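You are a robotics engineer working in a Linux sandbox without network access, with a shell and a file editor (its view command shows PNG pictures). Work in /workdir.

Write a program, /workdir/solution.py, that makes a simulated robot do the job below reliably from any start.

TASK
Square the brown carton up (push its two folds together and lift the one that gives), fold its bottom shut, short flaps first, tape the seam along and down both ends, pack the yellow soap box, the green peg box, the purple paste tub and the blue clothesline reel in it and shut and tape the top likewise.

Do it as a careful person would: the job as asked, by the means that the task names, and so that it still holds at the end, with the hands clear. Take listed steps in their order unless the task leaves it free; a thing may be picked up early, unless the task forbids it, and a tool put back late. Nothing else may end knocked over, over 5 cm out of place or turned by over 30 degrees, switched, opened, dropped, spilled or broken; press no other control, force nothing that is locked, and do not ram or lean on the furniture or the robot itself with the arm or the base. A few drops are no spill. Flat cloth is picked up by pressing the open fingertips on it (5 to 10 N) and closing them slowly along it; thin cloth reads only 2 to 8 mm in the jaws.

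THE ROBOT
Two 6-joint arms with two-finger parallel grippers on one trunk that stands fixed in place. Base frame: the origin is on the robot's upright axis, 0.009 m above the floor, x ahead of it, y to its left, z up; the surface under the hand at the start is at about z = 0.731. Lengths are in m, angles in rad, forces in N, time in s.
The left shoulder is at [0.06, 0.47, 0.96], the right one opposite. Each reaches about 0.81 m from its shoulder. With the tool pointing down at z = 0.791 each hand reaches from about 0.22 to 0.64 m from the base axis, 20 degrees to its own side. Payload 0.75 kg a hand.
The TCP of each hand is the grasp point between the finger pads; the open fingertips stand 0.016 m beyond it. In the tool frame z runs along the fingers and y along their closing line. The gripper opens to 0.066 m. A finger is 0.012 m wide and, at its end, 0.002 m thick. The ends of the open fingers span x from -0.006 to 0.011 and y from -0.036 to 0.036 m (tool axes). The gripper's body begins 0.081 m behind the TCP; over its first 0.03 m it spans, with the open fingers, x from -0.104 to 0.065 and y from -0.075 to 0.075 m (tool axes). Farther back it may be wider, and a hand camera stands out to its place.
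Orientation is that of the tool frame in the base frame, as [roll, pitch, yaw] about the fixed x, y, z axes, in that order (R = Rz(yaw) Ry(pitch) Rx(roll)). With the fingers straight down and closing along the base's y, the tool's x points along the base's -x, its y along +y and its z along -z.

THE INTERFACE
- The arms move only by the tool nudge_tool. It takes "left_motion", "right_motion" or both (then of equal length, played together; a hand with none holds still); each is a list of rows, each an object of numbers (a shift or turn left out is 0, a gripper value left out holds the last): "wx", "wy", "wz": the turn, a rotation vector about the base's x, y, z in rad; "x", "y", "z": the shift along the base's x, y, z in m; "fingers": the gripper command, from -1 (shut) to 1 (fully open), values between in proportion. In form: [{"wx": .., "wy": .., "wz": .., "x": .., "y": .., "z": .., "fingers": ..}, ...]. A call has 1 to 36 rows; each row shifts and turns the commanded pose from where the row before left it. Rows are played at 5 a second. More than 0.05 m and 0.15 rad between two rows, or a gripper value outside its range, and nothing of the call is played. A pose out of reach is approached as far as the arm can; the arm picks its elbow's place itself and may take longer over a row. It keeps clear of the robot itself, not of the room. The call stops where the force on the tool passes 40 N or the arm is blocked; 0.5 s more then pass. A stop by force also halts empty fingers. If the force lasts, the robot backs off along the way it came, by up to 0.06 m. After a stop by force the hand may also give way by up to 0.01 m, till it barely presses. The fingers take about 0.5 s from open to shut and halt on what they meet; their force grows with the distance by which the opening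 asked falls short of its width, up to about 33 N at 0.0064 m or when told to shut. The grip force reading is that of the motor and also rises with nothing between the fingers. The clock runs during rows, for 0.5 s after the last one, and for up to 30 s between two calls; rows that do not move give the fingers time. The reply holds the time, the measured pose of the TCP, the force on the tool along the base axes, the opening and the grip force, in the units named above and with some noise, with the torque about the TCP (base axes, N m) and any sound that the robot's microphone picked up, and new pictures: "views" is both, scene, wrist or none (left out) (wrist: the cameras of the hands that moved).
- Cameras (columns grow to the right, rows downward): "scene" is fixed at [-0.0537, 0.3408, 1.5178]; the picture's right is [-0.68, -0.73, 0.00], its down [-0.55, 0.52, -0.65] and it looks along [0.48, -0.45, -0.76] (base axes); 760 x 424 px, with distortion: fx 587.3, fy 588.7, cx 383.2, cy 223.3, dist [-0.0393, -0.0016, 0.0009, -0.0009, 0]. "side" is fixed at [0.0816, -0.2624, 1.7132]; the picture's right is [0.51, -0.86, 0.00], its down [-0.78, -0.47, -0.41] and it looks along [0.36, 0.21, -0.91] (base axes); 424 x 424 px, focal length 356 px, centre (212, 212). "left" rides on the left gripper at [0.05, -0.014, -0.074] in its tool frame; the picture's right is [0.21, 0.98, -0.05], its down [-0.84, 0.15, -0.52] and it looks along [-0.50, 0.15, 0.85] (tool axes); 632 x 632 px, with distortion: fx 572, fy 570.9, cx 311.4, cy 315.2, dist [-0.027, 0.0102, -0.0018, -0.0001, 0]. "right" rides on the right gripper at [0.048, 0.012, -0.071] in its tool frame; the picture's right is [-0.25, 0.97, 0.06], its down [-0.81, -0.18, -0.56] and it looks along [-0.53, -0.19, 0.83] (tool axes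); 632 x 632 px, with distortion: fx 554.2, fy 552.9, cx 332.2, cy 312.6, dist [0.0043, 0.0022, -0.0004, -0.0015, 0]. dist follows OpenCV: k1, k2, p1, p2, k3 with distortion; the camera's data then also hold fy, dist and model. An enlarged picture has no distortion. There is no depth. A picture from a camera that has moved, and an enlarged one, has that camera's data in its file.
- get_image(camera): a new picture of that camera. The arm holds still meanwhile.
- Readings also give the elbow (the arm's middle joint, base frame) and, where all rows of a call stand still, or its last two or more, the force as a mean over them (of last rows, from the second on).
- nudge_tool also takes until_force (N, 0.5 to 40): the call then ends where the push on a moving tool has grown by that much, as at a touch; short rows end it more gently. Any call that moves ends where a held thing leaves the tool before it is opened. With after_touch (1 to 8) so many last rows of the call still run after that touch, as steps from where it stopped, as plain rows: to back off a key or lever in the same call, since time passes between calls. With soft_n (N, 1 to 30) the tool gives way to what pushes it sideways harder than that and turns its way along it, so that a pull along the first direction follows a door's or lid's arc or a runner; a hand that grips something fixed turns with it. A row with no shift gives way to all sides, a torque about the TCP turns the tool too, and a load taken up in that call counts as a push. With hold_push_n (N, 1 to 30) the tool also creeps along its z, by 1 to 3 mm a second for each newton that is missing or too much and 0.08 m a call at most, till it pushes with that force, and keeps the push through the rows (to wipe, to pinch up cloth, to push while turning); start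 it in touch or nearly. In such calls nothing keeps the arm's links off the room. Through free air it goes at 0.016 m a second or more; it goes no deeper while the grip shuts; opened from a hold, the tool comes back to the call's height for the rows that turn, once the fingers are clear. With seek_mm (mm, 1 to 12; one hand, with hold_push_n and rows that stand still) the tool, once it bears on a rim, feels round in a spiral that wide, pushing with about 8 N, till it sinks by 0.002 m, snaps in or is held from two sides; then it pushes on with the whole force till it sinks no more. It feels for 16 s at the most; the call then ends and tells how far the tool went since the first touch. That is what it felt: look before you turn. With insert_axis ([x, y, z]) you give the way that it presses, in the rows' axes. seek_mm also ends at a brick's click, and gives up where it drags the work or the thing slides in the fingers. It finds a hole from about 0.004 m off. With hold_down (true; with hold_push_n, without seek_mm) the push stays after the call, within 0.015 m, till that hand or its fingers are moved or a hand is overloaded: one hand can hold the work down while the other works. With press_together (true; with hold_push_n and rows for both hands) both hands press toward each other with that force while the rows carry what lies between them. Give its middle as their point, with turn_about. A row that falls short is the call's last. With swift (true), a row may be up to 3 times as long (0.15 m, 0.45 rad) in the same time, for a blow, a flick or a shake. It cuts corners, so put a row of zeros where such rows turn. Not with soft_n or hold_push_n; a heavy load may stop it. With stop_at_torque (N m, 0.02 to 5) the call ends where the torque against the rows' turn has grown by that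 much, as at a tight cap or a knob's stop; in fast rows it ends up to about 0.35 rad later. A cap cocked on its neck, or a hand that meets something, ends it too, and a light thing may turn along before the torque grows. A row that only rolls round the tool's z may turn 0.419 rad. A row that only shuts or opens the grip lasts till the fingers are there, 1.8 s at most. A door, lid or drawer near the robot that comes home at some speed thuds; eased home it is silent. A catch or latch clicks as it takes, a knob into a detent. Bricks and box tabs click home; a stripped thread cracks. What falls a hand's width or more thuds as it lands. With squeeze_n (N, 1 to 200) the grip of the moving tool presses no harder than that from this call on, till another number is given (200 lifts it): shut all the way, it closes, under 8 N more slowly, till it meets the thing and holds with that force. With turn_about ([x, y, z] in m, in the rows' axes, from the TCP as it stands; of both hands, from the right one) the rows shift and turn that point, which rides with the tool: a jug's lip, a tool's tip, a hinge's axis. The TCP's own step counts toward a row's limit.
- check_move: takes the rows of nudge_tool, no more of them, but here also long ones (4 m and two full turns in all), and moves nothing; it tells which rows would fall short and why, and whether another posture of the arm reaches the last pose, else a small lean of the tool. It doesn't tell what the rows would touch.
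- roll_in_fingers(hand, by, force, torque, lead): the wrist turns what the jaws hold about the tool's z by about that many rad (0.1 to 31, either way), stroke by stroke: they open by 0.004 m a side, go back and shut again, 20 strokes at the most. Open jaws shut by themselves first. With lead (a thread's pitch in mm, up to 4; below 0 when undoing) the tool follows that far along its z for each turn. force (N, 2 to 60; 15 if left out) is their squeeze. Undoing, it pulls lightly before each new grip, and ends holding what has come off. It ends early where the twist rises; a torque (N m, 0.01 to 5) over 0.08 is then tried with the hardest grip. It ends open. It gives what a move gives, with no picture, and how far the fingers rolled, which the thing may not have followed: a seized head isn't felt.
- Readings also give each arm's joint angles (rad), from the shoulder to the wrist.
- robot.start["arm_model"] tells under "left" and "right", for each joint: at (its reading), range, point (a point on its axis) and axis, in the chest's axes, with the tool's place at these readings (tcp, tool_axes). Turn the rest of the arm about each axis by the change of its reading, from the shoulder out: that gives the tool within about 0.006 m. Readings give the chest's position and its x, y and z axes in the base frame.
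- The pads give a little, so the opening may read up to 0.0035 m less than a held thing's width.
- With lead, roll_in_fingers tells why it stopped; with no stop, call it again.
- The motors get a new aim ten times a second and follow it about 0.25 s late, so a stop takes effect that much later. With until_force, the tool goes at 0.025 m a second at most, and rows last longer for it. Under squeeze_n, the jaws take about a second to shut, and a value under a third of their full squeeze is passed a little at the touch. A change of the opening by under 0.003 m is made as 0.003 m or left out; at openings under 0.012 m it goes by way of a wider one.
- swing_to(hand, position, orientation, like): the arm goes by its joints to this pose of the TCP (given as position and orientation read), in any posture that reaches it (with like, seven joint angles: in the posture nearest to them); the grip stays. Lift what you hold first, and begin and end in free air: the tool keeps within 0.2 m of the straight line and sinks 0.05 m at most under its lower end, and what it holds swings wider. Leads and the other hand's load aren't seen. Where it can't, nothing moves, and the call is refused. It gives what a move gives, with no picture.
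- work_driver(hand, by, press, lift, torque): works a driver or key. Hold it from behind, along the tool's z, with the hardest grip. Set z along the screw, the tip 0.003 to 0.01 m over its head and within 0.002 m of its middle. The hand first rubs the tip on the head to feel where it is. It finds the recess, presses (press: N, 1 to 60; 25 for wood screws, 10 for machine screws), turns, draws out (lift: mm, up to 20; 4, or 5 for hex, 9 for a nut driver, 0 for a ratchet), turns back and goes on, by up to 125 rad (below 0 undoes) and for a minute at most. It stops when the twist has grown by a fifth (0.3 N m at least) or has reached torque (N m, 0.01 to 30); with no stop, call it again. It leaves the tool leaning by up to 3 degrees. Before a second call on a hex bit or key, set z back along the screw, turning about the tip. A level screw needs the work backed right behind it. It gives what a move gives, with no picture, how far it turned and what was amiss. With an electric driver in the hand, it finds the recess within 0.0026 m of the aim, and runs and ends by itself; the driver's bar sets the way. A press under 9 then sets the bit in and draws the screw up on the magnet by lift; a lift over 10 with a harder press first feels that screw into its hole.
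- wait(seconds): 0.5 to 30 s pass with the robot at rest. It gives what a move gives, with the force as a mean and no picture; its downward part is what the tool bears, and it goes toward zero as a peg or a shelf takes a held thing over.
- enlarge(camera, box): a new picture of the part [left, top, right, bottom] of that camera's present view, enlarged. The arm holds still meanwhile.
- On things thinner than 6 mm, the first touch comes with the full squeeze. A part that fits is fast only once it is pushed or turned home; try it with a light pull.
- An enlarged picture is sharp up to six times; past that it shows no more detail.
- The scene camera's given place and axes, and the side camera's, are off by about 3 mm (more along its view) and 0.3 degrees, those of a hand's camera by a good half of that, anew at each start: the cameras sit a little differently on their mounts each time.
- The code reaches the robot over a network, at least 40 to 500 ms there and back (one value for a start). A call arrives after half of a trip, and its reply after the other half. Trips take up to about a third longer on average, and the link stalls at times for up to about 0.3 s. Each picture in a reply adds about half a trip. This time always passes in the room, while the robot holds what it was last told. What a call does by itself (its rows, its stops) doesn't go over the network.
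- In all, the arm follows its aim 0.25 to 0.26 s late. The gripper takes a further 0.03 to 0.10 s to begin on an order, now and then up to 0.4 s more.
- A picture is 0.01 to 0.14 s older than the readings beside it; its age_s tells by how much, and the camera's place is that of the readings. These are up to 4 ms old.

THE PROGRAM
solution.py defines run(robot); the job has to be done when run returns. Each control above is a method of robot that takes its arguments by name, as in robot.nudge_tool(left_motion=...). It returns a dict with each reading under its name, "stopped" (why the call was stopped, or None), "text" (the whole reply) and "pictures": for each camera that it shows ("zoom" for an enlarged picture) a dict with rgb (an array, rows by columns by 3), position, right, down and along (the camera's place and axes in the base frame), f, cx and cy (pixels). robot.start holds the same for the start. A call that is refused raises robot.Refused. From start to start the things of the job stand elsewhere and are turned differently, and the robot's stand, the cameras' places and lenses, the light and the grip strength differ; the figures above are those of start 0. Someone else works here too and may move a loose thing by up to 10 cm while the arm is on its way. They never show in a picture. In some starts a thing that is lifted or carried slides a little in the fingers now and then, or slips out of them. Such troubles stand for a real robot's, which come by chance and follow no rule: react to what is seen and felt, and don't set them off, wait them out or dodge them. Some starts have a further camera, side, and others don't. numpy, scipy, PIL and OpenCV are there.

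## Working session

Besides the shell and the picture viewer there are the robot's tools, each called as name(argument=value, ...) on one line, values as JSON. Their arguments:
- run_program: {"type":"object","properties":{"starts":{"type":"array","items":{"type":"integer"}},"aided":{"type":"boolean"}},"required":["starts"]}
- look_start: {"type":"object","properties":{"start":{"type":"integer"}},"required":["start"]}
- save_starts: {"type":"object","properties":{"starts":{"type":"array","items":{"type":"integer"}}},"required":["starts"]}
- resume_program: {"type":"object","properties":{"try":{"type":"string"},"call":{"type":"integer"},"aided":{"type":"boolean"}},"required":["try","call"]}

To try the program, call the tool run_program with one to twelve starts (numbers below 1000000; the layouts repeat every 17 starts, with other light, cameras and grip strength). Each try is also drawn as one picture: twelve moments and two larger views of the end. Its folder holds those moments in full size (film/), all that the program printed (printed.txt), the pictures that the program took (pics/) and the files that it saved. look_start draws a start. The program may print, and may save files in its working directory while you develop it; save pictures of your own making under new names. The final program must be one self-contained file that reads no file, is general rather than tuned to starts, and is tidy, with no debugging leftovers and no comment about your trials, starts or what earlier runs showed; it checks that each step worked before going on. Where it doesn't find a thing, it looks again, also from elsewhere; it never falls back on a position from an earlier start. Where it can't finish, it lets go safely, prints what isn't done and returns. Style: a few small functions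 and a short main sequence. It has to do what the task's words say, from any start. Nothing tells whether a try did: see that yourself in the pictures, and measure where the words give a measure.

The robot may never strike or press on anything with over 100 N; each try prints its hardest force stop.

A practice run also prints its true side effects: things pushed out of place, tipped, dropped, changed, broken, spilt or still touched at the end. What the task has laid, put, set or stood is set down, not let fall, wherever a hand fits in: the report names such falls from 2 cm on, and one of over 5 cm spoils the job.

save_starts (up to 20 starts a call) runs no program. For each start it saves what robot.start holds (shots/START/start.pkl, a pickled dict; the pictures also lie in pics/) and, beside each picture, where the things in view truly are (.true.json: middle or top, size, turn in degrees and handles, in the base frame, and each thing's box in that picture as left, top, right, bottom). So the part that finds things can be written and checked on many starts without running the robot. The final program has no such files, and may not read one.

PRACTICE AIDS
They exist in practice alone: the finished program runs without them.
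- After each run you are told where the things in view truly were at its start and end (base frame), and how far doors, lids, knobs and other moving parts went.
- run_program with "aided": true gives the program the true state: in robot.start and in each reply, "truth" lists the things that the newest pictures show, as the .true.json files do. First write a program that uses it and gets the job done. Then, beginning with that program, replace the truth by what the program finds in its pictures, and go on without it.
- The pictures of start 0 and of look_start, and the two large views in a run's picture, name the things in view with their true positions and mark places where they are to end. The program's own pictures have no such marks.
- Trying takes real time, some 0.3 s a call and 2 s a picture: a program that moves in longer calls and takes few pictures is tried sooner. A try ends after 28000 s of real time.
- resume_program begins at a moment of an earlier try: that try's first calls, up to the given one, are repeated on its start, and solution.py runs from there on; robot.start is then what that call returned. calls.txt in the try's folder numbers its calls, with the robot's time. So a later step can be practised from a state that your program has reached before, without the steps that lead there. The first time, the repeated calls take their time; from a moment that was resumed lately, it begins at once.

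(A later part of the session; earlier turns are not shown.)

```bash
cd /workdir && cat dev/job2.py
```

```text
from job1 import *

# ---------------------------------------------------------------- folding the flaps

FAR, LEFT, NEAR, RIGHT = range(4)
ON_FLAPS, ON_BOTTOM = .187, .105


def flap(K, which, angle):
    """A flap's frame: x points outward, y along the hinge and z along the flap."""
    return K @ pose(R=rot(Z, 90 * which)) @ pose((.12, 0, -.004) if which % 2 else (.085, 0, 0), rot(Y, -angle))


def see_carton(bench, *flaps):
    """Looks at the standing carton, whose flaps should be at the given angles; gives its pose."""
    carton = bench.things['carton']
    carton.form[1:1 + len(flaps)] = flaps
    bench.look(carton, (3, 8, 8, 8, 8))
    return carton.T


def push_strokes(K, side):
    """The edge of the lower pad pushes a short flap down."""
    def stroke(turn, roll, lever):
        poses = []
        for angle, off in [(0, .035)] + [(a, .003) for a in (0, 0, 8, 16, 24, 32, 40, 50, 60, 70, 80, 90, 96, 75, 50)] + [(40, .03)]:
            R = K[:3, :3] @ aim(turn - 90 * side, min(35, 28 + .7 * angle), roll)
            poses.append(tip_at(place(flap(K, 2 - side, angle), (off, -.038 * side, lever)) + .02 * R[:, 1] * np.sign(R[2, 1]), R))
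        return poses
    return [(abs(turn) / 20 + 200 * (.064 - lever), stroke(turn, roll, lever))
            for turn, roll, lever in product((0, -15, 15), (90, -90), (.064, .056))]


def crease_strokes(K):
    """The jaws straddle the right wall and squeeze its flap against it."""
    way = ((0, 100), (8, 50), (13, 30), (19, 12), (19, -2), (20, -14), (20, -23), (19, -30), (16, -33), (13, -36), (13, -38),
           (13, -38), (22, -25), (22, 100))
    return [(abs(tilt - 5) / 5, [K @ tip_at(vec(24, y - 122, z - 4) / 1000, rot(Y, -25) @ rot(X, -tilt) @ aim(90, 90, 90)) for y, z in way])
            for tilt in (5, 15, -5)]


def turn_strokes(K, side):
    """The fingers pinch the end of a long flap and turn it down."""
    def stroke(down, roll):
        T = tip_at((0, .097, .072 - down * 2e-4), aim(-90, down, roll))
        poses = [flap(K, 1 - side, angle) @ T for angle in (0, 10, 20, 30, 40, 50, 60, 70, 78, 80, 59 - 9 * side)]
        return [poses[0] @ pose(-.05 * Z)] + poses + [poses[-1] @ pose(-.05 * Z)]
    return [(abs(down - 10) / 10, stroke(down, roll)) for down, roll in product((-10, 0, 10, 20), (0, 180))]


def seam_strokes(K):
    """The open left fingers come down astride the seam."""
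    return [(abs(turn) / 10 + abs(down - 40) / 10,
             [K @ tip_at((0, .07, z), aim(turn - 90, down)) for z in (.1, .07, .06, .045, .03, .015, .006)])
            for turn, down in product((0, -15, 15, -30), (25, 33, 40, 50))]


def crease(bench, K):
    """Folds the right short flap over so far and so long that it stays down."""
    stroke = bench.go('right', crease_strokes(K), .066)
    bench.move(dict(right=stroke[1:2]))
    for part, opening in ((stroke[2:6], .044), (stroke[6:9], .026)):
        bench.follow(dict(right=part))
        bench.grip(dict(right=opening))
    bench.follow(dict(right=stroke[9:-2]))
    bench.note('deep')  # dev
    bench.rest(60)
    bench.grip(dict(right=.066))
    bench.move(dict(right=stroke[-2:-1]), push=dict(right=NONE))
    bench.move(dict(right=stroke[-1:]))


def turn_down(bench, K, hand):
    """Turns a long flap nearly shut and keeps hold of it; gives the rest of the stroke."""
    stroke = bench.go(hand, turn_strokes(K, bench.arms[hand].side), .04)
    bench.follow({hand: stroke[1:2] * 2}, 3)
    bench.grip({hand: 0})
    bench.press({hand: bench.arms[hand].push - 2 * Z})
    bench.follow({hand: stroke[2:-2]}, 4)
    return stroke[-2:]


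def fold_shut(bench):
    """Folds the upper flaps shut, the short ones first, and leaves the left hand holding the seam down."""
    K = see_carton(bench)
    strokes = {hand: bench.go(hand, push_strokes(K, arm.side), .04) for hand, arm in bench.arms.items()}
    bench.move({hand: strokes[hand][1:2] for hand in HANDS}, .05)
    bench.follow({hand: strokes[hand][2:-3] for hand in HANDS})
    bench.note('short')  # dev
    bench.rest(20)
    bench.move(dict(right=strokes['right'][-3:-1]), .05, push=dict(right=NONE))
    bench.move(dict(right=strokes['right'][-1:]), .05)
    bench.leave('right', K, (0, -.03, .04))
    crease(bench, see_carton(bench, 0, 95, 0, 55))
    near = turn_down(bench, see_carton(bench, 0, 95, 0, 95), 'right')
    bench.leave('left', K, (0, 0, .02), (0, .13, .03))
    far = turn_down(bench, see_carton(bench, 0, 90, 80), 'left')
    bench.rest(60)
    bench.move(dict(left=far[:1], right=near[:1]), .06, push=dict(left=NONE))
    bench.grip(dict(left=.03))
    bench.move(dict(left=far[1:]))
    hold = bench.go('left', seam_strokes(see_carton(bench, 48, 90, 68)), .066)
    bench.follow(dict(left=hold[1:5]))
    bench.press(dict(right=NONE))
    bench.grip(dict(right=.016))
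    bench.move(dict(right=near[1:]), .06)
    bench.follow(dict(left=hold[5:]), 10)
    bench.press(dict(left=-10 * Z))
    see_carton(bench, 90, 90, 90)


# ---------------------------------------------------------------- taping

def gun_grip(slant=30):
    """The tool's pose on the gun. The more the fingers slant along the handle, the firmer they hold it."""
    return pose(.043 * X, rot(Y, -slant) @ aim(0, 90, 180)) @ pose(.006 * Z)


def gun_strokes(G, held, spare=0):
    """The fingers come down on the handle and tip the gun up on its nose, first letting it swivel to the slant of `held`."""
    corners, pivot = np.vstack(gun_shape()['red orange yellow']) - .005 * Z, pose(.043 * X)
    inward = unit(vec(*Arm('right').shoulder[:2], G[2, 3]) - G[:3, 3])

    def stroke(slant, turn, shift, way, tip):
        swivel = rot(Y, np.degrees(np.arcsin(held[0, 2])) - slant)
        tips = [*blend(pose(), pose(R=swivel), (0, .5)), *blend(pose(R=swivel), pose(R=rot(rot(Z, way) @ Y, tip)), (0, .3, .6, 1))]
        poses = [pose(shift * (1 - T[2, 2])) @ G @ pivot @ pose(R=rot(Z, turn)) @ T @ inv(pivot) for T in tips]
        poses = [pose((G[2, 3] - .029 + spare * (.3 - T[2, 0]) - place(T, corners)[:, 2].min()) * Z) @ T @ grip
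                 for T, grip in zip(poses, blend(gun_grip(slant), held, (0, .5, 1, 1, 1, 1)))]
        return [pose(.08 * Z) @ poses[0]] + poses + [pose(.04 * Z) @ poses[-1]]
    return [(abs(slant - 20) / 40 + abs(turn) / 10 + 4 * norm(shift - .15 * G[:3, 0]) + abs(way) / 100 + (72 - tip) / 10,
             stroke(slant, turn, shift, way, tip))
            for slant, turn, shift, way, tip in product((0, 15, 28), (0, 8, -8, 16, -16), (.15 * G[:3, 0], NONE, .3 * inward, -.25 * inward),
                                                        (0, 40, -40), (72, 55))]


def gun_poses(K, held, places):
    """Tool poses from the roller's place on the carton and the gun's elevation and swing."""
    def tool(y, z, elevation, swing=0):
        R = rot(Z, swing) @ rot(X, elevation) @ np.transpose([-Y, Z, -X])
        return K @ pose((0, y, z), R) @ pose(-ROLLER) @ held
    return [tool(*numbers) for numbers in places]


def right_end_strokes(K, held):
    way = [(-.16, .03), (-.16, -.041)] + [(-.126, z) for z in (-.041, -.025, -.008, .008)] + [(-.124, .034)]
    return [(abs(e - 115) / 15, gun_poses(K, held, [(y, z, e) for y, z in way])) for e in (115, 125, 100, 88)]


def top_strokes(K, held, start=-.09):
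    way = [(start, .034), (start, .02)] + [(y, .0145) for y in np.linspace(-.065, .117, 9)]
    return [(abs(e - 100) / 15, gun_poses(K, held, [(y, z, np.interp(y, (0, .065, .117), (e, 86, 66))) for y, z in way]))
            for e in (100, 112, 88)]


def left_end_strokes(K, held):
    def stroke(e, swing):
        way = ((.134, .02, 50), (.145, -.002, e), (.127, -.002, e), (.127, -.014, e), (.127, -.026, e), (.127, -.039, e),
               (.139, -.046, 56), (.165, -.045, 56), (.15, .06, 75))
        return gun_poses(K, held, [(*numbers, swing) for numbers in way])
    return [((e - 29) / 3 + swing / 1.5, stroke(e, swing)) for e, swing in product((29, 33, 37), (0, 3, 6))]


def steady_strokes(K):
    """One left finger presses on the far edge of the carton; the hand keeps out of the gun's way."""
    def stroke(y, R):
        return [K @ tip_at((.068, y, z) - .033 * R[:, 1], R) for z in (.03, .004)]
    return [(20 * (.095 - y) + abs(down - 25) / 20, stroke(y, aim(turn - 90, down, roll)))
            for y, turn, down, roll in product((.095, .07), (-8, -19, -30), (16, 25, 35), (-120, -105, -135))]


def hold_gun(bench):
    return bench.check_grip(bench.things['gun'], ROLLER, [gun_grip(slant) for slant in (15, 32, 49)])


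def take_gun(bench):
    gun = bench.things['gun']
    for _ in range(3):
        stroke = bench.approach('right', gun, lambda: gun_strokes(gun.T, gun_grip()), .05)
        bench.follow(dict(right=[pose(.035 * Z) @ stroke[1]]), 3)
        if bench.follow(dict(right=[pose(.005 * Z) @ stroke[1], stroke[1]]), 3, .04) and norm(bench.lag('right')) < .01:
            bench.grip(dict(right=0), squeeze_n=12)
            if .018 < bench.width('right') < .034:
                break
        bench.grip(dict(right=.05), squeeze_n=200)
        bench.leave('right', pose(), .08 * Z)
    else:
        raise Failed('the gun cannot be gripped')
    gun.home = gun.T if gun.home is None else gun.home
    bench.carry('right', gun, .25)
    bench.move(dict(right=stroke[2:4]), .06, push=dict(right=NONE))
    bench.grip(dict(right=0), squeeze_n=200)
    gun.T = bench.measured('right') @ inv(gun_grip())
    bench.carry('right', gun, .4, (.12, .015, 0))
    bench.move(dict(right=stroke[4:]), .08)
    hold_gun(bench)


def put_gun(bench, G):
    gun = bench.things['gun']
    for _ in range(2):
        stroke = bench.go('right', [(cost, poses[:0:-1]) for cost, poses in gun_strokes(G, hold_gun(bench), .014)], but=(), enough=-.003)
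    bench.move(dict(right=stroke[1:]), .05)
    bench.follow(dict(right=[pose(-.004 * Z) @ stroke[-1]]), 2, .03, -5 * Z)
    bench.release(gun, .05, G[2, 3])
    bench.leave('right', G, .09 * Z)


def roll(bench, normal, force, most, depth, poses):
    """Leads the roller through the poses on a face, following it inward by up to `depth`.

    Where no tape is heard to unroll, it presses harder.
    """
    sunk = more = 0
    for T in poses:
        bench.heard = ''
        for more in np.arange(max(more - .5, 0), most - force + .1, 1.5):
            bench.follow(dict(right=[pose(sunk * normal) @ T]), 3, .04, (force + more) * normal)
            sunk -= bench.lag('right') @ normal
            print(f'{force + more:.0f}N{sunk * 1e3:.0f}', end=' ')  # dev
            if sunk > depth + .014:
                raise Failed('the roller finds no hold on the carton')
            sunk = np.clip(sunk, -.008, depth)
            if 'rip' in bench.heard:
                break
    bench.roller(bench.things['carton'].T)  # dev


def hang_gun(bench, K):
    """Takes the gun to the carton's right end. If its weight has swivelled it, a looser grip lets it swing back."""
    hanging, held = gun_poses(K, gun_grip(10), [(-.19, .04, 100)]), gun_grip(36)
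    bench.go('right', [(a + b, hanging + end + top) for (a, end), (b, top) in product(right_end_strokes(K, held), top_strokes(K, held))])
    if hold_gun(bench)[0, 2] > gun_grip(41)[0, 2]:
        for squeeze in (12, 200):
            bench.grip(dict(right=0), squeeze_n=squeeze)


def run_tape(bench):
    """Runs the gun up the right end, along the seam and down the left end, while the left hand steadies the carton."""
    hang_gun(bench, bench.things['carton'].T)
    K = see_carton(bench)
    held = hold_gun(bench)
    end = bench.onward('right', right_end_strokes(K, held))
    bench.move(dict(right=end[:2]))
    roll(bench, K[:3, 1], 4.5, 6, .016, end[2:6])
    wall = place(inv(K) @ bench.measured('right') @ inv(held), ROLLER)[1]
    bench.move(dict(right=end[6:]), .05, push=dict(right=NONE))
    top = bench.onward('right', top_strokes(K, held, wall + .032))
    bench.follow(dict(right=top[:1] * 2), 3)
    roll(bench, -Z, 6.5, 11, .008, top[1:5])
    bench.leave('left', K, (0, 0, .04), (.12, .15, .1))
    roll(bench, -Z, 7, 11.5, .008, top[5:-2])
    K = see_carton(bench)
    end = bench.onward('right', left_end_strokes(K, hold_gun(bench)))
    steady = bench.go('left', steady_strokes(K), .066, enough=.025, other=bench.swept('right', top[-2:] + end[:-1]))
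    bench.follow(dict(left=steady[1:]), 3)
    bench.press(dict(left=bench.arms['left'].push - 14 * Z))
    roll(bench, -Z, 4.5, 4.5, .008, top[-2:])
    bench.move(dict(right=end[:1]), .05, push=dict(right=NONE))
    bench.follow(dict(right=end[1:2]), 2, .05)
    roll(bench, -K[:3, 1], 4.5, 7.5, .014, end[2:6])
    bench.move(dict(right=end[6:7]), .05, push=dict(right=NONE))
    bench.move(dict(right=end[7:8]), .05)
    bench.leave('left', K, (0, 0, .04), (.12, .15, .1))
    bench.move(dict(right=end[8:]), .08)


def tape_tints(K, view):
    """How much more orange than the card at either side each spot is, along the seam and down both ends."""
    spots = [(vec(0, y, .002), Z) for y in np.linspace(-.108, .108, 19)]
    spots += [(vec(0, .122 * side, z), side * Y) for side, z in product((-1, 1), (-.016, -.028, -.04))]
    uv = view.project(place(K, [[spot + x * X for x in (-.05, -.012, .012, .05)] for spot, _ in spots]))
    orange, eye = sample(ndimage.uniform_filter(view.chroma @ (.5, -.85), 5), uv), place(inv(K), view.T[:3, 3])
    seen = (orange > .2).all(1) & [unit(eye - spot) @ normal > .2 for spot, normal in spots]
    return orange @ (-.5, .5, .5, -.5) * seen


def check_tape(bench):
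    """Looks at both ends, from more places if need be, till each spot of the tape has been seen."""
    carton, tints = bench.things['carton'], []
    for more, down in ((0, 40), (-30, 25), (30, 52)):
        for hand, turn in (('right', 40), ('left', 0)):
            end = Thing('end', partial(box_shape, 'orange'), carton.T @ pose((0, .13 * bench.arms[hand].side, -.05)), (.1, .002, .05))
            bench.watch(hand, end, turn + more, down=down, distance=.35)
        K = see_carton(bench, 90, 90, 90)
        tints += [tape_tints(K, view) for view in bench.views(carton)]
        print('   tint', *np.int32(np.max(tints, 0) * 100))  # dev
        if np.max(tints, 0).min() > .14:
            return
    raise Failed('the tape has a gap')


def tape(bench, rest):
    """Tapes the upper seam; afterwards the gun is laid at `rest`."""
    if not bench.arms['left'].push.any():
        hold = bench.go('left', seam_strokes(see_carton(bench)), .066)
        bench.follow(dict(left=hold[1:]), 10)
        bench.press(dict(left=-10 * Z))
        see_carton(bench, 90, 90, 90)
    take_gun(bench)
    run_tape(bench)
    put_gun(bench, rest)
    check_tape(bench)


# ---------------------------------------------------------------- standing the carton up and turning it over

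def raise_strokes(K, site):
    """The right hand pinches the upper bottom flap of the lying carton and carries the carton upright to the site."""
    middles = blend(K @ pose(-.0505 * Z, rot(Y, 90)), site @ pose(-.0505 * Z), (.1, .3, .6, .9, 1, 1))
    way = [pose((*M[:2, 3], site[2, 3] - ON_FLAPS + up + rot(Y, angle)[0] @ (.089, 0, .1365)), M[:3, :3] @ rot(Y, angle - 90 + sag))
           @ pose(.0505 * Z) for M, angle, up, sag in zip(middles, (20, 45, 70, 90, 90, 90), (.01, .02, .03, .03, .025, 0), (0, 2, 3, 0, 0, 0))]

    def stroke(y, slant, roll):
        T = tip_at((.002, y, .05 + slant * 2e-4), aim(-90, 90 + slant, roll))
        poses = [pose(-.012 * Z) @ flap(K, FAR, -20) @ T] + [flap(W, FAR, 0) @ T for W in way]
        return [poses[0] @ pose(-.06 * Z)] + poses + [poses[-1] @ pose(-.05 * Z)]
    return [(abs(y) * 20, stroke(y, slant, roll))
            for (y, slant), roll in product(((.04, -25), (0, 0), (0, 25), (-.04, 45), (-.065, 60), (-.085, 80)), (0, 180))]


def flip_strokes(K, site, side):
    """The hands clamp the carton by its ends; the right one rolls it over, and the left one is its pivot."""
    start, end = K @ pose(-.064 * Z), site @ pose(-.039 * Z)
    way = blend(start, end, np.linspace(0, 1, 7))
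    way[:, 2, 3] = K[2, 3]

    def grip(out, tilt, roll):
        return tip_at((0, side * (.122 + out), 0), aim(-90 * side, tilt, roll))

    def stroke(roll):
        return ([pose(.08 * Z) @ start @ grip(.03, 14, roll), start @ grip(.03, 14, roll), start @ grip(0, 14, roll)]
                + [T @ grip(0, 0 if roll else 7, roll * (1 - i / 6)) for i, T in enumerate(way)]
                + [pose(up * Z) @ end @ grip(out, 14, 0) for up, out in ((.02, 0), (0, 0), (0, .025), (.1, .03))])
    return [(0, stroke(roll)) for roll in ((0,) if side > 0 else (180, -180))]


def sites(bench, height):
    """Poses for the carton, the cheaper the better both arms reach round it."""
    return [(10 * np.hypot(x - .39, y + .21) + abs(yaw - 60 - 180 * y) / 10, pose((x, y, bench.table + height), rot(Z, yaw)))
            for x, y, yaw in product(np.arange(.33, .48, .02), np.arange(-.29, -.08, .02), range(0, 40, 5))]


def working_costs(bench, K):
    """The costs of shutting and taping the carton where it stands at K."""
    for strokes in (left_end_strokes, right_end_strokes, top_strokes):
        yield bench.rate('right', strokes(K, gun_grip(38)), .026, ('carton', 'gun'))
    yield bench.rate('right', crease_strokes(K), .066)
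    for hand, strokes in product(HANDS, (push_strokes, turn_strokes)):
        yield bench.rate(hand, strokes(K, bench.arms[hand].side), .04, ('carton', *GOODS))


def stand_up(bench):
    """Stands the carton bottom up and square where the arms can work on it."""
    def costs(K):
        yield bench.crowding(carton, .02, .03)
        yield from working_costs(bench, K)
        yield bench.rate('right', raise_strokes(start, K), .05)
        yield bench.rate('right', grasps, .05, ('gun',), 0)
        for hand, arm in bench.arms.items():
            yield bench.rate(hand, [(0, poses[:10]) for _, poses in flip_strokes(K, K, arm.side)], .025, ('carton', 'gun'))

    carton = bench.things['carton']
    start, grasps = carton.T, gun_strokes(bench.things['gun'].T, gun_grip())
    site = bench.best_place(carton, sites(bench, ON_FLAPS), costs)
    stroke = bench.approach('right', carton, lambda: raise_strokes(carton.T, site), .05)
    bench.move(dict(right=stroke[1:2]), .06)
    bench.grip(dict(right=0))
    bench.move(dict(right=stroke[2:-2]), .07)
    carton.T = pose(.02 * Z) @ site
    bench.watch('left', carton, down=60)
    bench.look(carton, (3, 4), (.02, .02, .01, .05, .05, .1))
    grip = inv(level(carton.T, site[2, 3])) @ stroke[-2]
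    tipped = site @ pose((-.087, 0, -ON_FLAPS - .002), rot(Y, -4)) @ pose((.087, 0, ON_FLAPS))
    bench.move(dict(right=[pose(.015 * Z) @ tipped @ grip, tipped @ grip]), .04)
    carton.T = tipped
    for _ in range(4):
        bench.look(carton, (3, 4), (.02, .02, .005, .02, .03, .1))
        if abs(carton.form[0]) < 1:
            break
        grip = pose(-np.clip(carton.form[0], -6, 6) * .003 * Y) @ grip
        bench.move(dict(right=[tipped @ grip]), .03)
    bench.move(dict(right=[site @ grip]), .03)
    bench.grip(dict(right=.05))
    bench.leave('right', bench.tool('right'), (0, 0, -.05))
    carton.T = site
    see_carton(bench, 0)


def tape_bottom(bench):
    """Tapes the bottom and lays the gun where it is out of the way of the hand that turns the carton over."""
    def costs(G):
        yield bench.crowding(gun, .03)
        yield min(bench.rate('right', flip_strokes(K, pose((ON_BOTTOM - ON_FLAPS) * Z) @ K, -1), .05, enough=.025), 30)
        yield bench.rate('right', gun_strokes(G, gun_grip()), .05, ('gun',), 0)

    gun, K = bench.things['gun'], bench.things['carton'].T
    shifts = [vec(x, y, 0) for x, y in product(np.arange(-.15, .16, .05), np.arange(-.2, .01, .05))]
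    tape(bench, bench.best_place(gun, [(5 * norm(shift), pose(shift) @ gun.T) for shift in shifts], costs))


def tape_top(bench):
    tape(bench, bench.things['gun'].home)


def turn_over(bench):
    def costs(site):
        yield bench.crowding(carton, .015, .03)
        for hand, arm in bench.arms.items():
            yield bench.rate(hand, flip_strokes(K, site, arm.side), .025)
        yield from working_costs(bench, site)

    def both(first, last):
        return {hand: strokes[hand][first:last] for hand in HANDS}

    def clamp(T, down=0):
        return {hand: -10 * arm.side * T[:3, 1] - down * Z for hand, arm in bench.arms.items()}

    carton, K = bench.things['carton'], see_carton(bench)
    shut, upright = carton.form, vec(-carton.form[0], 0, 0, 0, 0, 90)
    carton.form = upright
    site = bench.best_place(carton, sites(bench, ON_BOTTOM), costs)
    carton.form = shut
    strokes = {hand: bench.go(hand, flip_strokes(K, site, arm.side), .05 * (hand == 'right')) for hand, arm in bench.arms.items()}
    bench.move(both(1, 2))
    bench.follow({hand: blend(*strokes[hand][1:3], (.8, 1)) for hand in HANDS}, 2)
    bench.press(clamp(K))
    bench.move(both(3, 4), .06)
    bench.move(both(4, 10), .08, push=clamp(site))
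    bench.note('180')  # dev
    bench.move(both(10, 11), .08)
    bench.move(both(11, 12), .03, push=clamp(site, 2))
    bench.press(dict(left=NONE, right=NONE))
    bench.move(both(12, 14), .08)
    carton.T, carton.form = site, upright
    see_carton(bench)
```

```bash
cd /workdir && cat dev/vision.py
```

```text
from core import *

# ---------------------------------------------------------------- seeing

COLOURS = dict(grey=(0, 0), table=(-.25, -.15), brown=(.22, -.36), orange=(.5, -.8), red=(1., .05),
               yellow=(.17, -1.), green=(-.65, -.38), blue=(-.4, .5), purple=(.33, .55))
SHELF_EDGE = vec(.178, 0, .835)
FACETS = 20
CHROMAS = np.float32(list(COLOURS.values()))


def twist(values):
    """A small change of pose: a shift and a rotation vector."""
    return pose(values[:3], Rotation.from_rotvec(values[3:6]).as_matrix())


def colour_distances(chroma):
    return np.stack([np.hypot(chroma[..., 0] - red, chroma[..., 1] - blue) for red, blue in CHROMAS])


def sample(image, uv):
    """The image's values at the pixel positions uv; 0 outside it."""
    return ndimage.map_coordinates(image, [uv[..., 1], uv[..., 0]], order=1)


def covers(balls, eye, rays):
    """Which rays from the eye pass through one of the balls, or close by."""
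    centres, radii = balls[0][0] - eye, balls[1]
    far = norm(centres, axis=1)
    sines = (radii + np.minimum(.08 * far, .03)) / far
    return (unit(rays) @ unit(centres[sines < .9]).T > np.sqrt(1 - sines[sines < .9] ** 2)).any(-1)


def screened(eye, points, blocks):
    """Which points lie behind one of the blocks, as seen from the eye."""
    hit = np.zeros(points.shape[:-1], bool)
    for T, half in blocks:
        half = np.r_[half[:3 - len(half)], half]
        start, way = (eye - T[:3, 3]) @ T[:3, :3], (points - eye) @ T[:3, :3] + 1e-9
        enter, leave = np.sort([(-half - start) / way, (half - start) / way], 0)
        hit |= enter.max(-1, initial=0) < leave.min(-1, initial=.99)
    return hit


class View:
    """A picture, freed of distortion and colour cast, as the logarithms of red and of blue over green."""

    def __init__(self, camera, picture):
        self.camera = camera
        self.T = pose(picture['position'], np.transpose([picture[axis] for axis in ('right', 'down', 'along')]))
        self.focal, self.centre = vec(picture['f'], picture.get('fy', picture['f'])), vec(picture['cx'], picture['cy']) - .5
        lens = np.vstack([np.c_[np.diag(self.focal), self.centre], Z])
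        self.rgb = cv2.undistort(np.asarray(picture['rgb']), lens, vec(*picture.get('dist', [0] * 5)))
        light = np.log(cv2.GaussianBlur(self.rgb.astype(np.float32), (0, 0), 1) + 4)
        self.chroma = light[..., ::2] - light[..., 1:2]
        for _ in range(4):
            some = self.chroma[::6, ::6]
            nearest = colour_distances(some).argmin(0)
            casts = [np.median(some[nearest == i], 0) - CHROMAS[i] for i in range(3) if np.mean(nearest == i) > .02]
            self.chroma -= np.mean(casts or [0], 0).astype(np.float32)
        self.hidden, self.blocks = np.zeros(light.shape[:2], bool), {}

    def project(self, points, T=None):
        T = self.T if T is None else T
        local = (points - T[:3, 3]) @ T[:3, :3]
        return local[..., :2] / np.maximum(local[..., 2:], .005) * self.focal + self.centre

    def hide(self, arms):
        """Marks where the arms' balls and the robot's shelf lie in the picture."""
        rows, columns = np.mgrid[4:self.hidden.shape[0]:8, 4:self.hidden.shape[1]:8]
        rays = np.dstack([(np.dstack([columns, rows]) - self.centre) / self.focal, np.ones(rows.shape)]) @ self.T[:3, :3].T
        x, _, z = self.T[:3, 3] - SHELF_EDGE - .008
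        covered = [rays @ (-z, 0, x) > 0] + [covers(balls, self.T[:3, 3], rays) for balls in arms]
        self.hidden = cv2.resize(np.uint8(np.any(covered[int(x > 0):], 0)), self.hidden.shape[::-1]) > 0

    def hulls(self, solids):
        """The area that the convex solids cover, and the corners that bound each, counted through all solids."""
        mask, hulls, first = np.zeros(self.hidden.shape, np.uint8), [], 0
        for solid in solids:
            depth = (solid - self.T[:3, 3]) @ self.T[:3, 2] - .015
            cuts = [(a * db - b * da) / (db - da) for (a, da), (b, db) in
                    product(zip(solid[depth > 0], depth[depth > 0]), zip(solid[depth <= 0], depth[depth <= 0]))]
            if depth.max() > 0:
                uv = self.project(np.vstack([solid[depth > 0], *cuts])).astype(np.float32)
                hull = cv2.convexHull(uv, returnPoints=False)[:, 0]
                cv2.fillConvexPoly(mask, np.int32(uv[hull] * 8), 1, shift=3)
                hulls += [] if cuts else [first + hull]
            first += len(solid)
        return mask, hulls

    def evidence(self, colours, rivals=()):
        """For each pixel: 1 if it has one of the colours, -1 if not, 0 on the robot and on rivals of like colour."""
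        distances = colour_distances(self.chroma)
        wanted = np.isin(list(COLOURS), colours.split())
        evidence = np.clip((distances[~wanted].min(0) - distances[wanted].min(0)) / .1, -1, 1)
        evidence[self.hidden & (distances.argmin(0) == 0)] = 0
        evidence[(cv2.dilate(self.hulls(rivals)[0], np.ones((7, 7))) > 0) & (evidence > 0)] = 0
        return evidence


class Outline:
    """Points along the outline of convex solids in a view, with their outward normals."""

    def __init__(self, view, solids, screens=(), spacing=7):
        mask, hulls = view.hulls(solids)
        corners = view.project(np.concatenate(solids))
        ends = np.concatenate([np.c_[hull, np.roll(hull, -1)] for hull in hulls] + [np.zeros((0, 2), int)])
        along = corners[ends[:, 1]] - corners[ends[:, 0]]
        lengths = np.r_[0, np.cumsum(norm(along, axis=1))]
        at = np.interp(np.arange(1, lengths[-1], spacing), lengths, np.arange(len(lengths)))
        self.ends, self.share = ends[at.astype(int)], at[:, None] % 1
        normals = unit(along[at.astype(int)] @ [[0, -1], [1, 0]])
        uv = view.project(self.points(solids))
        keep = sample(1. - mask, uv + 3 * normals) * sample(1. - mask, uv + 7 * normals) > .9
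        keep &= ~screened(view.T[:3, 3], self.points(solids), screens)
        self.ends, self.share, self.uv, self.normals = self.ends[keep], self.share[keep], uv[keep], normals[keep]
        self.scale = view.focal[0] / ((self.points(solids) - view.T[:3, 3]) @ view.T[:3, 2])
        self.slack = np.hypot(.001 * self.scale, .003 * view.focal[0])

    def points(self, solids):
        corners = np.concatenate(solids)
        return corners[self.ends[:, 0]] * (1 - self.share) + corners[self.ends[:, 1]] * self.share

    def match(self, evidence, reach):
        """Finds, up to `reach` metres across the outline, where the evidence drops."""
        pixels = np.clip(reach * self.scale, 2 * self.slack + 1, 90)[:, None]
        steps = np.arange(-int(pixels.max(initial=0)) - 5, int(pixels.max(initial=0)) + 6)
        across = sample(evidence, self.uv[:, None] + steps[:, None] * self.normals[:, None])
        smooth = ndimage.uniform_filter1d(across, 3)
        drop = np.minimum(smooth[:, 2:-8], -smooth[:, 8:-2]) - .2 * np.abs(across[:, 5:-5])
        drop = np.where(np.abs(steps[5:-5]) <= pixels, drop - .3 * np.abs(steps[5:-5]) / pixels, -1)
        best = np.arange(len(drop)), drop.argmax(1) + 5
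        self.found = drop.max(1) > .25
        self.shift = steps[best[1]] + 2.5 * ndimage.uniform_filter1d(across, 5)[best]
        middle = len(steps) // 2
        self.wrong = ~self.found & ((smooth[:, middle - 4] < -.5) | (smooth[:, middle + 4] > .5))

    def misses(self, uv):
        return (((uv - self.uv) * self.normals).sum(1) - self.shift)[self.found]


class Thing:
    """A thing's pose, the numbers of its form, and its shape: for each set of colours, convex solids."""

    def __init__(self, name, shape, T, form=(), rivals=()):
        self.name, self.shape, self.T, self.form, self.rivals = name, shape, T, vec(*form), rivals
        self.hand = self.grip = self.home = self.backdrop = None

    def layers(self, change=None):
        T, form = (self.T, self.form) if change is None else self.changed(change)
        return {colours: [place(T, solid) for solid in solids] for colours, solids in self.shape(*form).items()}

    def changed(self, change):
        """The pose and form after a change, whose axes are those of the hand that holds the thing, else the base's."""
        frame = self.T @ self.grip if self.hand else pose(self.T[:3, 3])
        return frame @ twist(change) @ inv(frame) @ self.T, self.form + change[6:6 + len(self.form)]

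    def solids(self):
        return sum(self.layers().values(), [])

    def corners(self):
        return np.concatenate(self.solids())

    def blocks(self, whole=True):
        """One block round the whole thing, or one round each of its solids."""
        solids = list(self.shape(*self.form).values())[-1]
        for solid in [np.vstack(solids)] if whole else solids:
            T, half = block(self.T, solid.min(0), solid.max(0))
            yield T, half[1:] if len(solid) == 2 * FACETS else half

    def outline(self, view, solids):
        """The outline of solids of this thing, as far as neither other things nor its own parts hide it."""
        screens = [screen for name, blocks in view.blocks.items() if name != self.name for screen in blocks]
        return Outline(view, solids, screens + [(self.T @ T, half) for T, half in SCREENS.get(self.name, ())])

    def clues(self, views):
        rivals = [solid for rival in self.rivals for solid in rival.solids()]
        clues = [(view, colours, view.evidence(colours, rivals)) for view in views for colours in self.layers()]
        for view, colours, evidence in clues[1::2] if self.backdrop else ():  # in a glare the tape looks brown
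            glare = view.evidence(colours + ' brown', [solid for thing in self.backdrop for solid in thing.solids()])
            evidence[glare > 0] = glare[glare > 0]
        for view, _, evidence in clues if self.name in GOODS else ():
            lettering = int(.005 * view.focal[0] / norm(self.T[:3, 3] - view.T[:3, 3])) * 2 + 1
            evidence[:] = cv2.morphologyEx(evidence, cv2.MORPH_CLOSE, np.ones((lettering, lettering)))
        return clues

    def search(self, views, radius, turns, margin=.012):
        """Shifts and turns the thing on the table to where its outline best parts its colours from the others."""
        steps = np.arange(-radius, radius + 1e-6, margin)
        shifts = np.array([(x, y, 0) for x in steps for y in steps])
        clues, options = self.clues(views), []
        for turn in np.radians(turns):
            layers, score = self.layers(np.r_[0, 0, 0, 0, 0, turn, 0 * self.form]), -.1 * norm(shifts, axis=1)
            for view, colours, evidence in clues:
                line = Outline(view, layers[colours], spacing=4)
                few = slice(None, None, len(line.uv) // 50 + 1)
                points = shifts[:, None] + line.points(layers[colours])[few]
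                out = margin * line.normals[few] @ view.T[:3, :2].T
                inner, outer = (sample(evidence, view.project(points + s * out)) for s in (-1, 1))
                score = score + (2 * inner - outer).sum(1) / max(len(out), 25)
            options.append((score.max(), *shifts[score.argmax()], 0, 0, turn))
        self.T = self.changed(np.r_[max(options)[1:], 0 * self.form])[0]

    def fit(self, views, spread, reach=.02, cameras=None):
        """Fits the outline to the views; gives the share of it that is confirmed.

        `spread` tells how uncertain the shift, the turn and each number of the form are. Any further entries belong to
        the function `cameras`, which puts the views where such numbers say.
        """
        own = 6 + len(self.form)
        spread = np.r_[spread, np.zeros(max(0, own - len(spread)))]
        scales, clues = np.diag(spread)[spread > 0], self.clues(views)
        x = np.zeros(len(scales))

        def arrange(x):
            if cameras:
                cameras((x @ scales)[own:])
            return self.layers(x @ scales)

        def residuals(x):
            layers = arrange(x)
            return np.concatenate([line.misses(view.project(line.points(layers[colours])))
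                                   for line, (view, colours, _) in zip(lines, clues)])

        for span in np.r_[np.geomspace(reach, .004, 6), .003, .003]:
            layers = arrange(x)
            lines = [self.outline(view, layers[colours]) for view, colours, _ in clues]
            for line, clue in zip(lines, clues):
                line.slack[:] = 1 if cameras and not self.hand else line.slack
                line.match(clue[2], span)
            misses, step = residuals(x), 0 * x
            slopes = np.transpose([(residuals(x + d) - misses) / 1e-4 for d in 1e-4 * np.eye(len(x))])
            slack, scale = np.hstack([(line.slack[line.found], line.scale[line.found]) for line in lines])
            for tolerance in np.outer((3, 2, 1, 1, 1), np.maximum(span * scale / 4, slack)):
                weighted = slopes.T / (4 * slack * (1 + ((misses + slopes @ step) / tolerance) ** 2)) ** 2
                step = -np.linalg.solve(weighted @ slopes + np.eye(len(x)), weighted @ misses + x)
            x = x + step
        arrange(x)
        self.T, self.form = self.changed(x @ scales)
        found, wrong = (sum(getattr(line, kind).sum() for line in lines) for kind in ('found', 'wrong'))
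        return found / (found + wrong + 5)


# ---------------------------------------------------------------- the things' shapes

def cuboid(low, high):
    return np.array(list(product(*zip(low, high))), float)


def cylinder(x, y, radius, low, high):
    angles = np.arange(FACETS) * 2 * np.pi / FACETS
    return np.array([(x + radius * np.cos(a), y + radius * np.sin(a), z) for a in angles for z in (low, high)])


def carton_shape(shear, *flaps):
    """The origin is amid the upper opening, y runs along the seam. The flaps' angles go far, left, near, right."""
    solids = []
    for i, angle in enumerate(flaps[:4]):
        short = i % 2
        middle = rot(Z, 90 * i + shear * (1 - short)) @ vec((.085, .12)[short], 0, -.0505)
        wall = pose(middle, rot(Z, 90 * i + shear * short)) @ pose(.002 * X)
        half, high = ((.12, .0505), (.085, .0465))[short]
        solids.append(place(wall, cuboid((-.002, -half - .001, -high), (.002, half + .001, high))))
        flap = cuboid((-.002, .003 - half, 0), (.002, half - .003, .086))
        solids.append(place(wall @ pose(high * Z, rot(Y, -angle)), flap))
        solids.append(place(wall @ pose(-high * Z, rot(Y, 180 + flaps[4])), flap))
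    return {'brown orange': solids}


def gun_shape():
    """The origin is amid the handle, x runs toward the roller, and z is up as the gun lies."""
    handle = np.vstack([cuboid((-x, -y, -z), (.069, y, z)) for x, y, z in (.056, .008, .011) + .004 * np.eye(3)])
    strip = np.array([(x, y, z) for x, y in ((.172, .052), (.224, -.04)) for z in (-.024, .024)])
    tape = [cylinder(.125, .025, .0545, -.024, .024), strip, cylinder(*ROLLER[:2], .0125, -.024, .024)]
    return {'red': [handle, *(cylinder(.125, .025, .0365, z, z + .001) for z in (-.025, .024))], 'red orange yellow': [handle] + tape}
< truncated lines 276-300 >
....16, -.048, -.03), (.25, -.005, -.026)),
                                                              ((.088, -.012, -.022), (.162, .062, .022)))]}
ROLLER = vec(.2345, -.0335, 0)
ON_TABLE = (.02, .02, .001, 0, 0, .1)
IN_HAND = (.005, .002, .005, .1, .15, .12)
OF_HAND = (.005, .005, .005, .03, .03, .03)
SURE = .5


class Bench(Motion):
    """The robot with its cameras and with what it knows of the things on the table."""

    def __init__(self, robot):
        super().__init__(robot)
        self.first = {camera: View(camera, picture) for camera, picture in robot.start['pictures'].items()}
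        self.fixed = [camera for camera in self.first if camera not in HANDS]
        self.mounts = {hand: inv(self.reading(hand)) @ self.first[hand].T for hand in HANDS}
        self.errors = {camera: np.zeros(6) for camera in self.first}
        self.things, self.walls, self.table, self.edge = {}, [], None, None
        for view in self.first.values():
            self.register(view)

    def register(self, view):
        view.given = self.joints(view.camera) - self.arms[view.camera].offset if view.camera in HANDS else view.T
        self.locate(view)
        view.hide([arm.balls(self.joints(hand), self.width(hand)) for hand, arm in self.arms.items()])
        view.blocks = self.screens()
        return view

    def screens(self):
        """The blocks of each thing that may hide another."""
        return {name: list(thing.blocks(False)) for name, thing in self.things.items() if name not in ('board', 'leaflet')}

    def locate(self, view):
        """Puts a view's camera where it truly was, as far as the robot's errors are known."""
        error = twist(self.errors[view.camera])
        if view.camera in HANDS:
            arm = self.arms[view.camera]
            view.T = arm.tool(view.given + arm.offset) @ self.mounts[view.camera] @ error
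        else:
            view.T = pose(view.given[:3, 3]) @ error @ pose(R=view.given[:3, :3])

    def view(self, camera, thing=None):
        """A new picture; that of a fixed camera is enlarged round the thing."""
        if thing and camera in self.fixed:
            uv = self.first[camera].project(thing.corners())
            margin = 50 if thing.hand else 20
            box = np.clip([uv.min(0) - margin, uv.max(0) + margin], 0, self.first[camera].hidden.shape[::-1]).astype(int)
            if np.ptp(box, axis=0).min() > 30:
                picture = self.call('enlarge', camera=camera, box=box.ravel().tolist())['pictures']['zoom']
                return self.register(View(camera, picture))
        return self.register(View(camera, self.call('get_image', camera=camera)['pictures'][camera]))

    def views(self, thing, enlarged=True):
        """New pictures from the fixed cameras and from the hands' cameras that face the thing."""
        for held in filter(lambda t: t.hand, self.things.values()):
            held.T = self.measured(held.hand) @ inv(held.grip)
        hands = [hand for hand in HANDS if hand == thing.hand
                 or np.mean(unit(place(inv(self.measured(hand) @ self.mounts[hand]), thing.corners()))[:, 2] > .85) > .2]
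        return [self.view(camera, enlarged and thing) for camera in self.fixed + hands]

    def room(self, *but):
        """The obstacles: the table, the wall, the robot's shelf and the things not held; what is named may be touched."""
        blocks = [block(np.eye(4), (0, -1.2, .5), (1.5, 1.2, self.table - .01 * ('table' in but))),
                  block(pose(SHELF_EDGE), (-.5, -.6, -.06), (0, .6, 0))]
        for name, thing in self.things.items():
            if name == 'leaflet':
                blocks.append(block(thing.T @ pose(R=rot(Y, 28.7)), (0, -.21, 0), (.03, .21, .3)))
            elif name not in but and not thing.hand:
                blocks += thing.blocks(name != 'gun')
        return blocks + self.walls

    def map_table(self, views):
        """Finds the table's edge from its colour and from the things on it; its right end touches a wall."""
        grid = np.insert(np.dstack(np.mgrid[.1:1.1:.01, -1.2:.6:.01]), 2, self.table, 2)
        bare = sum(sample(view.evidence('table'), view.project(grid)) for view in views) > 0
        points = [grid[ndimage.binary_opening(bare, iterations=3)]] + [thing.corners() for thing in self.things.values()]
        self.edge = cv2.convexHull(np.float32(np.vstack(points)[:, :2]))
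        corners, ahead = cv2.approxPolyDP(self.edge, .015, True)[:, 0], self.things['leaflet'].T[:2, 0]
        start, (x, y) = max(zip(corners, np.roll(corners, -1, 0) - corners), key=lambda side: side[1] @ ahead - .8 * norm(side[1]))
        self.walls = [block(pose((*start, 0), turn_about(Z, np.arctan2(y, x))), (-.6, -.3, 0), (1, 0, 2))]

    def crowding(self, thing, enough, overhang=0, but=()):
        """The cost of a thing's standing over the table's edge or near to something else."""
        corners = thing.corners()
        points = np.vstack([corners + s / 4 * (np.roll(corners, n, 0) - corners) for s, n in product(range(4), (1, 2))])
        inside = min(cv2.pointPolygonTest(self.edge, corner[:2], True) for corner in corners)
        return 300 * (max(0, -inside - overhang) + max(0, enough - block_distance(points, self.room(thing.name, *but)[1:]).min()))

    def best_place(self, thing, places, costs):
        """Of (cost, pose) pairs, the pose of the thing at which the sum of what `costs` yields is least."""
        now, best = thing.T, (np.inf, None)
        for total, thing.T in sorted(places, key=lambda p: p[0]):
            terms = costs(thing.T)
            while total < best[0] and (term := next(terms, None)) is not None:
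                total += term
            best = min(best, (total, thing.T), key=lambda b: b[0])
        if best[1] is not None: thing.T = best[1]; print('   place', thing.name[:6], (thing.T[:2, 3] * 1e3).round(), round(np.degrees(np.arctan2(thing.T[1, 0], thing.T[0, 0]))), round(best[0], 1), np.round(list(costs(thing.T)), 1))  # dev
        thing.T = now
        if best[1] is None:
            raise Failed(f'there is no place for the {thing.name}')
        return best[1]

    def rate(self, hand, candidates, opening, but=('carton',), enough=.01):
        """The cost of the best of the strokes."""
        return self.choose(hand, candidates, self.room(*but), opening, None, enough)[0]

    def go(self, hand, candidates, opening=None, but=('carton',), enough=.01, other=None):
        """Takes a hand to the start of the best stroke, which may touch the things named in `but`; gives the stroke."""
        _, stroke, path = self.choose(hand, candidates, self.room(*but), opening, other, enough)
        if path is None:
            raise Failed(f'the {hand} hand cannot reach its work')
        idle = self.arms[HANDS[hand == 'left']]
        if not (idle.mass or idle.push.any()) and apart(self.arms[hand].balls(path), self.other(hand)).min() < .015:
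            import traceback; print('   park', idle.name, round(1e3 * apart(self.arms[hand].balls(path), self.other(hand)).min()), *[f.name for f in traceback.extract_stack()[-4:-2]])  # dev
            self.park(idle.name)
        if opening not in (None, self.arms[hand].opening):
            self.grip({hand: opening})
        self.travel(hand, path[0], self.room())
        return stroke

    def park(self, hand):
        """Takes a hand out of the way, to its own side."""
        side = self.arms[hand].side
        places = [(0, [pose((x, .42 * side, 1.05), aim(-20 * side, 70))]) for x in (.3, .36)]
        self.travel(hand, self.choose(hand, places, self.room())[2][0], self.room())

    def onward(self, hand, candidates):
        """The best of the strokes on the carton that the hand can go straight on to."""
        stroke = self.choose(hand, candidates, self.room('carton'), enough=.01, from_here=True)[1]
        if stroke is None:
            raise Failed(f'the {hand} hand cannot reach its work')
        return stroke

    def approach(self, hand, thing, strokes, opening):
        """Goes to the start of one of the strokes() on a thing, and again if the thing is then seen elsewhere."""
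        for _ in range(4):
            stroke, before = self.go(hand, strokes(), opening, (thing.name,), .003), thing.T
            try:
                if self.look(thing) < .01:
                    return list(thing.T @ inv(before) @ stroke)
            except Failed:
                self.find(hand, thing, .14, range(-45, 46, 9))
        raise Failed(f'the {thing.name} does not stay in its place')

    def drag(self, hand, thing, spot, end, force):
        """Sets the fingertips on or behind a thing, at a spot given in its frame, and draws them to the point `end`."""
        def strokes():
            start = place(thing.T, spot)
            way = (start + .05 * Z, *np.linspace(start, end, 4), end + .05 * Z)
            return [((90 - down) / 10, [tip_at(p, aim(-self.arms[hand].side * azimuth, down)) for p in way])
                    for azimuth, down in product((0, 25, 50, 90), (90, 75, 60, 45, 35))]

        stroke = self.approach(hand, thing, strokes, 0)
        self.follow({hand: stroke[1:-1]}, 8, .03, -force * Z)
        self.move({hand: stroke[-1:]}, .05, push={hand: NONE})
        thing.T = pose(end - place(thing.T, spot)) @ thing.T
        self.discover(thing, self.views(thing, False), .08, range(-30, 31, 6))
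        self.look(thing)

    def watch(self, hand, thing, turn=0, roll=0, down=50, distance=.4):
        """Takes a hand to where its camera sees the thing and where it hides little of it from the fixed cameras."""
        arm, corners, candidates = self.arms[hand], thing.corners(), []
        x, y, _ = corners.mean(0) - arm.shoulder
        screens = [screen for name, blocks in self.screens().items() if name != thing.name for screen in blocks]
        for more_turn, more_down, nearer in product((0, -20, 20, -40, 40), (0, -15, 15, -30), (0, .08, -.08)):
            R = aim(np.degrees(np.arctan2(y, x)) + turn + more_turn, down + more_down, roll + 90)
            T = pose(corners.mean(0), R) @ pose((nearer - distance) * Z, rot(X, -2)) @ inv(self.mounts[hand])
            q = arm.postures(T)[0]
            if not np.isnan(q).any():
                eyes = [self.first[camera].T[:3, 3] for camera in self.fixed]
                hidden = np.mean([covers(arm.balls(q), eye, corners - eye) for eye in eyes])
                hidden += screened(place(T, self.mounts[hand][:3, 3]), corners, screens).mean()
                candidates.append((abs(more_turn) / 40 + abs(more_down) / 40 + abs(nearer) * 5 + 4 * hidden, [T]))
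        self.go(hand, candidates, .066, (), .04, self.other(hand))

    def calibrate(self, views):
        """Finds the joints' offsets and the cameras' true places from views of the flat carton."""
        def cameras(values):
            values = values.reshape(-1, 6)
            self.errors = dict(zip(self.errors, values[2:]))
            for arm, offset in zip(self.arms.values(), values):
                arm.q, arm.offset = arm.q + offset - arm.offset, offset
            for view in [*views, *self.first.values()]:
                self.locate(view)

        spread = [(.01, .01, .006, 0, 0, .03) + (0,) * 6] + 2 * [(.01, .01, .01, .025, .025, .025)]
        spread += [np.repeat((.0017, .003) if camera in HANDS else (.004, .005), 3) for camera in self.errors]
        return self.things['carton'].fit(views, np.concatenate(spread), .06, cameras)

    def discover(self, thing, views, radius, turns, forms=()):
        """Searches the views for a thing on the table; gives the share of its outline that is confirmed."""
        thing.search(views, radius, turns, np.clip(np.ptp(thing.corners(), axis=0).max() / 25, .008, .015))
        self.things[thing.name] = thing
        return thing.fit(views, ON_TABLE + forms)

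    def find(self, hand, thing, radius, turns, forms=()):
        """Looks for a thing from one place after another."""
        centre, form = thing.T, thing.form
        for turn, down in ((0, 65), (40, 50), (-40, 50)):
            thing.T, thing.form = centre, form
            self.watch(hand, thing, turn, down=down)
            if self.discover(thing, self.views(thing, False), radius, turns, forms) > SURE:
                return
        raise Failed(f'the {thing.name} is not to be seen')

    def look(self, thing, forms=(), spread=ON_TABLE):
        """Sees anew where a thing is, also if it has been moved; gives how far it is from where it was expected."""
        before = thing.T, thing.form
        expected = thing.corners()
        if thing.fit(self.views(thing), spread + forms, .03) < SURE:
            thing.T, thing.form = before
            if self.discover(thing, self.views(thing, False), .12, range(-30, 31, 10), forms) < SURE:
                thing.T, thing.form = before
                raise Failed(f'the {thing.name} is not as expected')
        return norm(thing.corners() - expected, axis=1).mean()

    def carry(self, hand, thing, mass, mass_at=NONE):
        """Makes the thing that a hand has shut on that hand's load."""
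        thing.hand, thing.grip = hand, inv(thing.T) @ self.measured(hand)
        self.arms[hand].mass, self.arms[hand].mass_at = mass, place(inv(thing.grip), mass_at)

    def check_grip(self, thing, push_at=NONE, guesses=()):
        """Sees how a thing lies in the fingers; gives the tool's pose in its frame, less the arm's present error."""
        def cameras(values):
            errors.append(tool @ twist(values) @ inv(tool))
            for view in filter(lambda v: v.camera != arm.name, views):
                self.locate(view)
                view.T = inv(errors[-1]) @ view.T

        def fitted(grip):
            thing.T, thing.grip = tool @ inv(grip), grip
            return thing.fit(views, np.r_[IN_HAND, 0 * thing.form, OF_HAND], .03, cameras), thing.T, errors[-1]

        arm, errors = self.arms[thing.hand], []
        if self.width(thing.hand) < .012:
            raise Failed(f'the {thing.name} is not in the hand')
        views, tool = self.views(thing), self.measured(thing.hand)
        _, thing.T, error = max(map(fitted, (thing.grip, *guesses)), key=lambda seen: seen[0])
        thing.grip, corners = inv(thing.T) @ tool, thing.corners()
        plates = [place(thing.T @ T, cuboid(-half, half)) for T, half in SCREENS.get(thing.name, ())]
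        arm.load = np.insert(place(inv(tool), np.vstack([corners[::len(corners) // 50 * 2 + 1], *plates])), 3, .003, 1)
        arm.push_at, thing.T = place(inv(thing.grip), push_at), error @ thing.T
        return inv(thing.T) @ tool

    def release(self, thing, opening, height):
        """Lets go of a thing, which comes to stand at the given height."""
        arm = self.arms[thing.hand]
        thing.T, thing.hand = level(arm.tool() @ inv(thing.grip), height), None
        arm.load, arm.mass, arm.push, arm.push_at = np.zeros((0, 4)), 0., NONE, .016 * Z
        self.grip({arm.name: min(opening, .066)}, squeeze_n=200)
```

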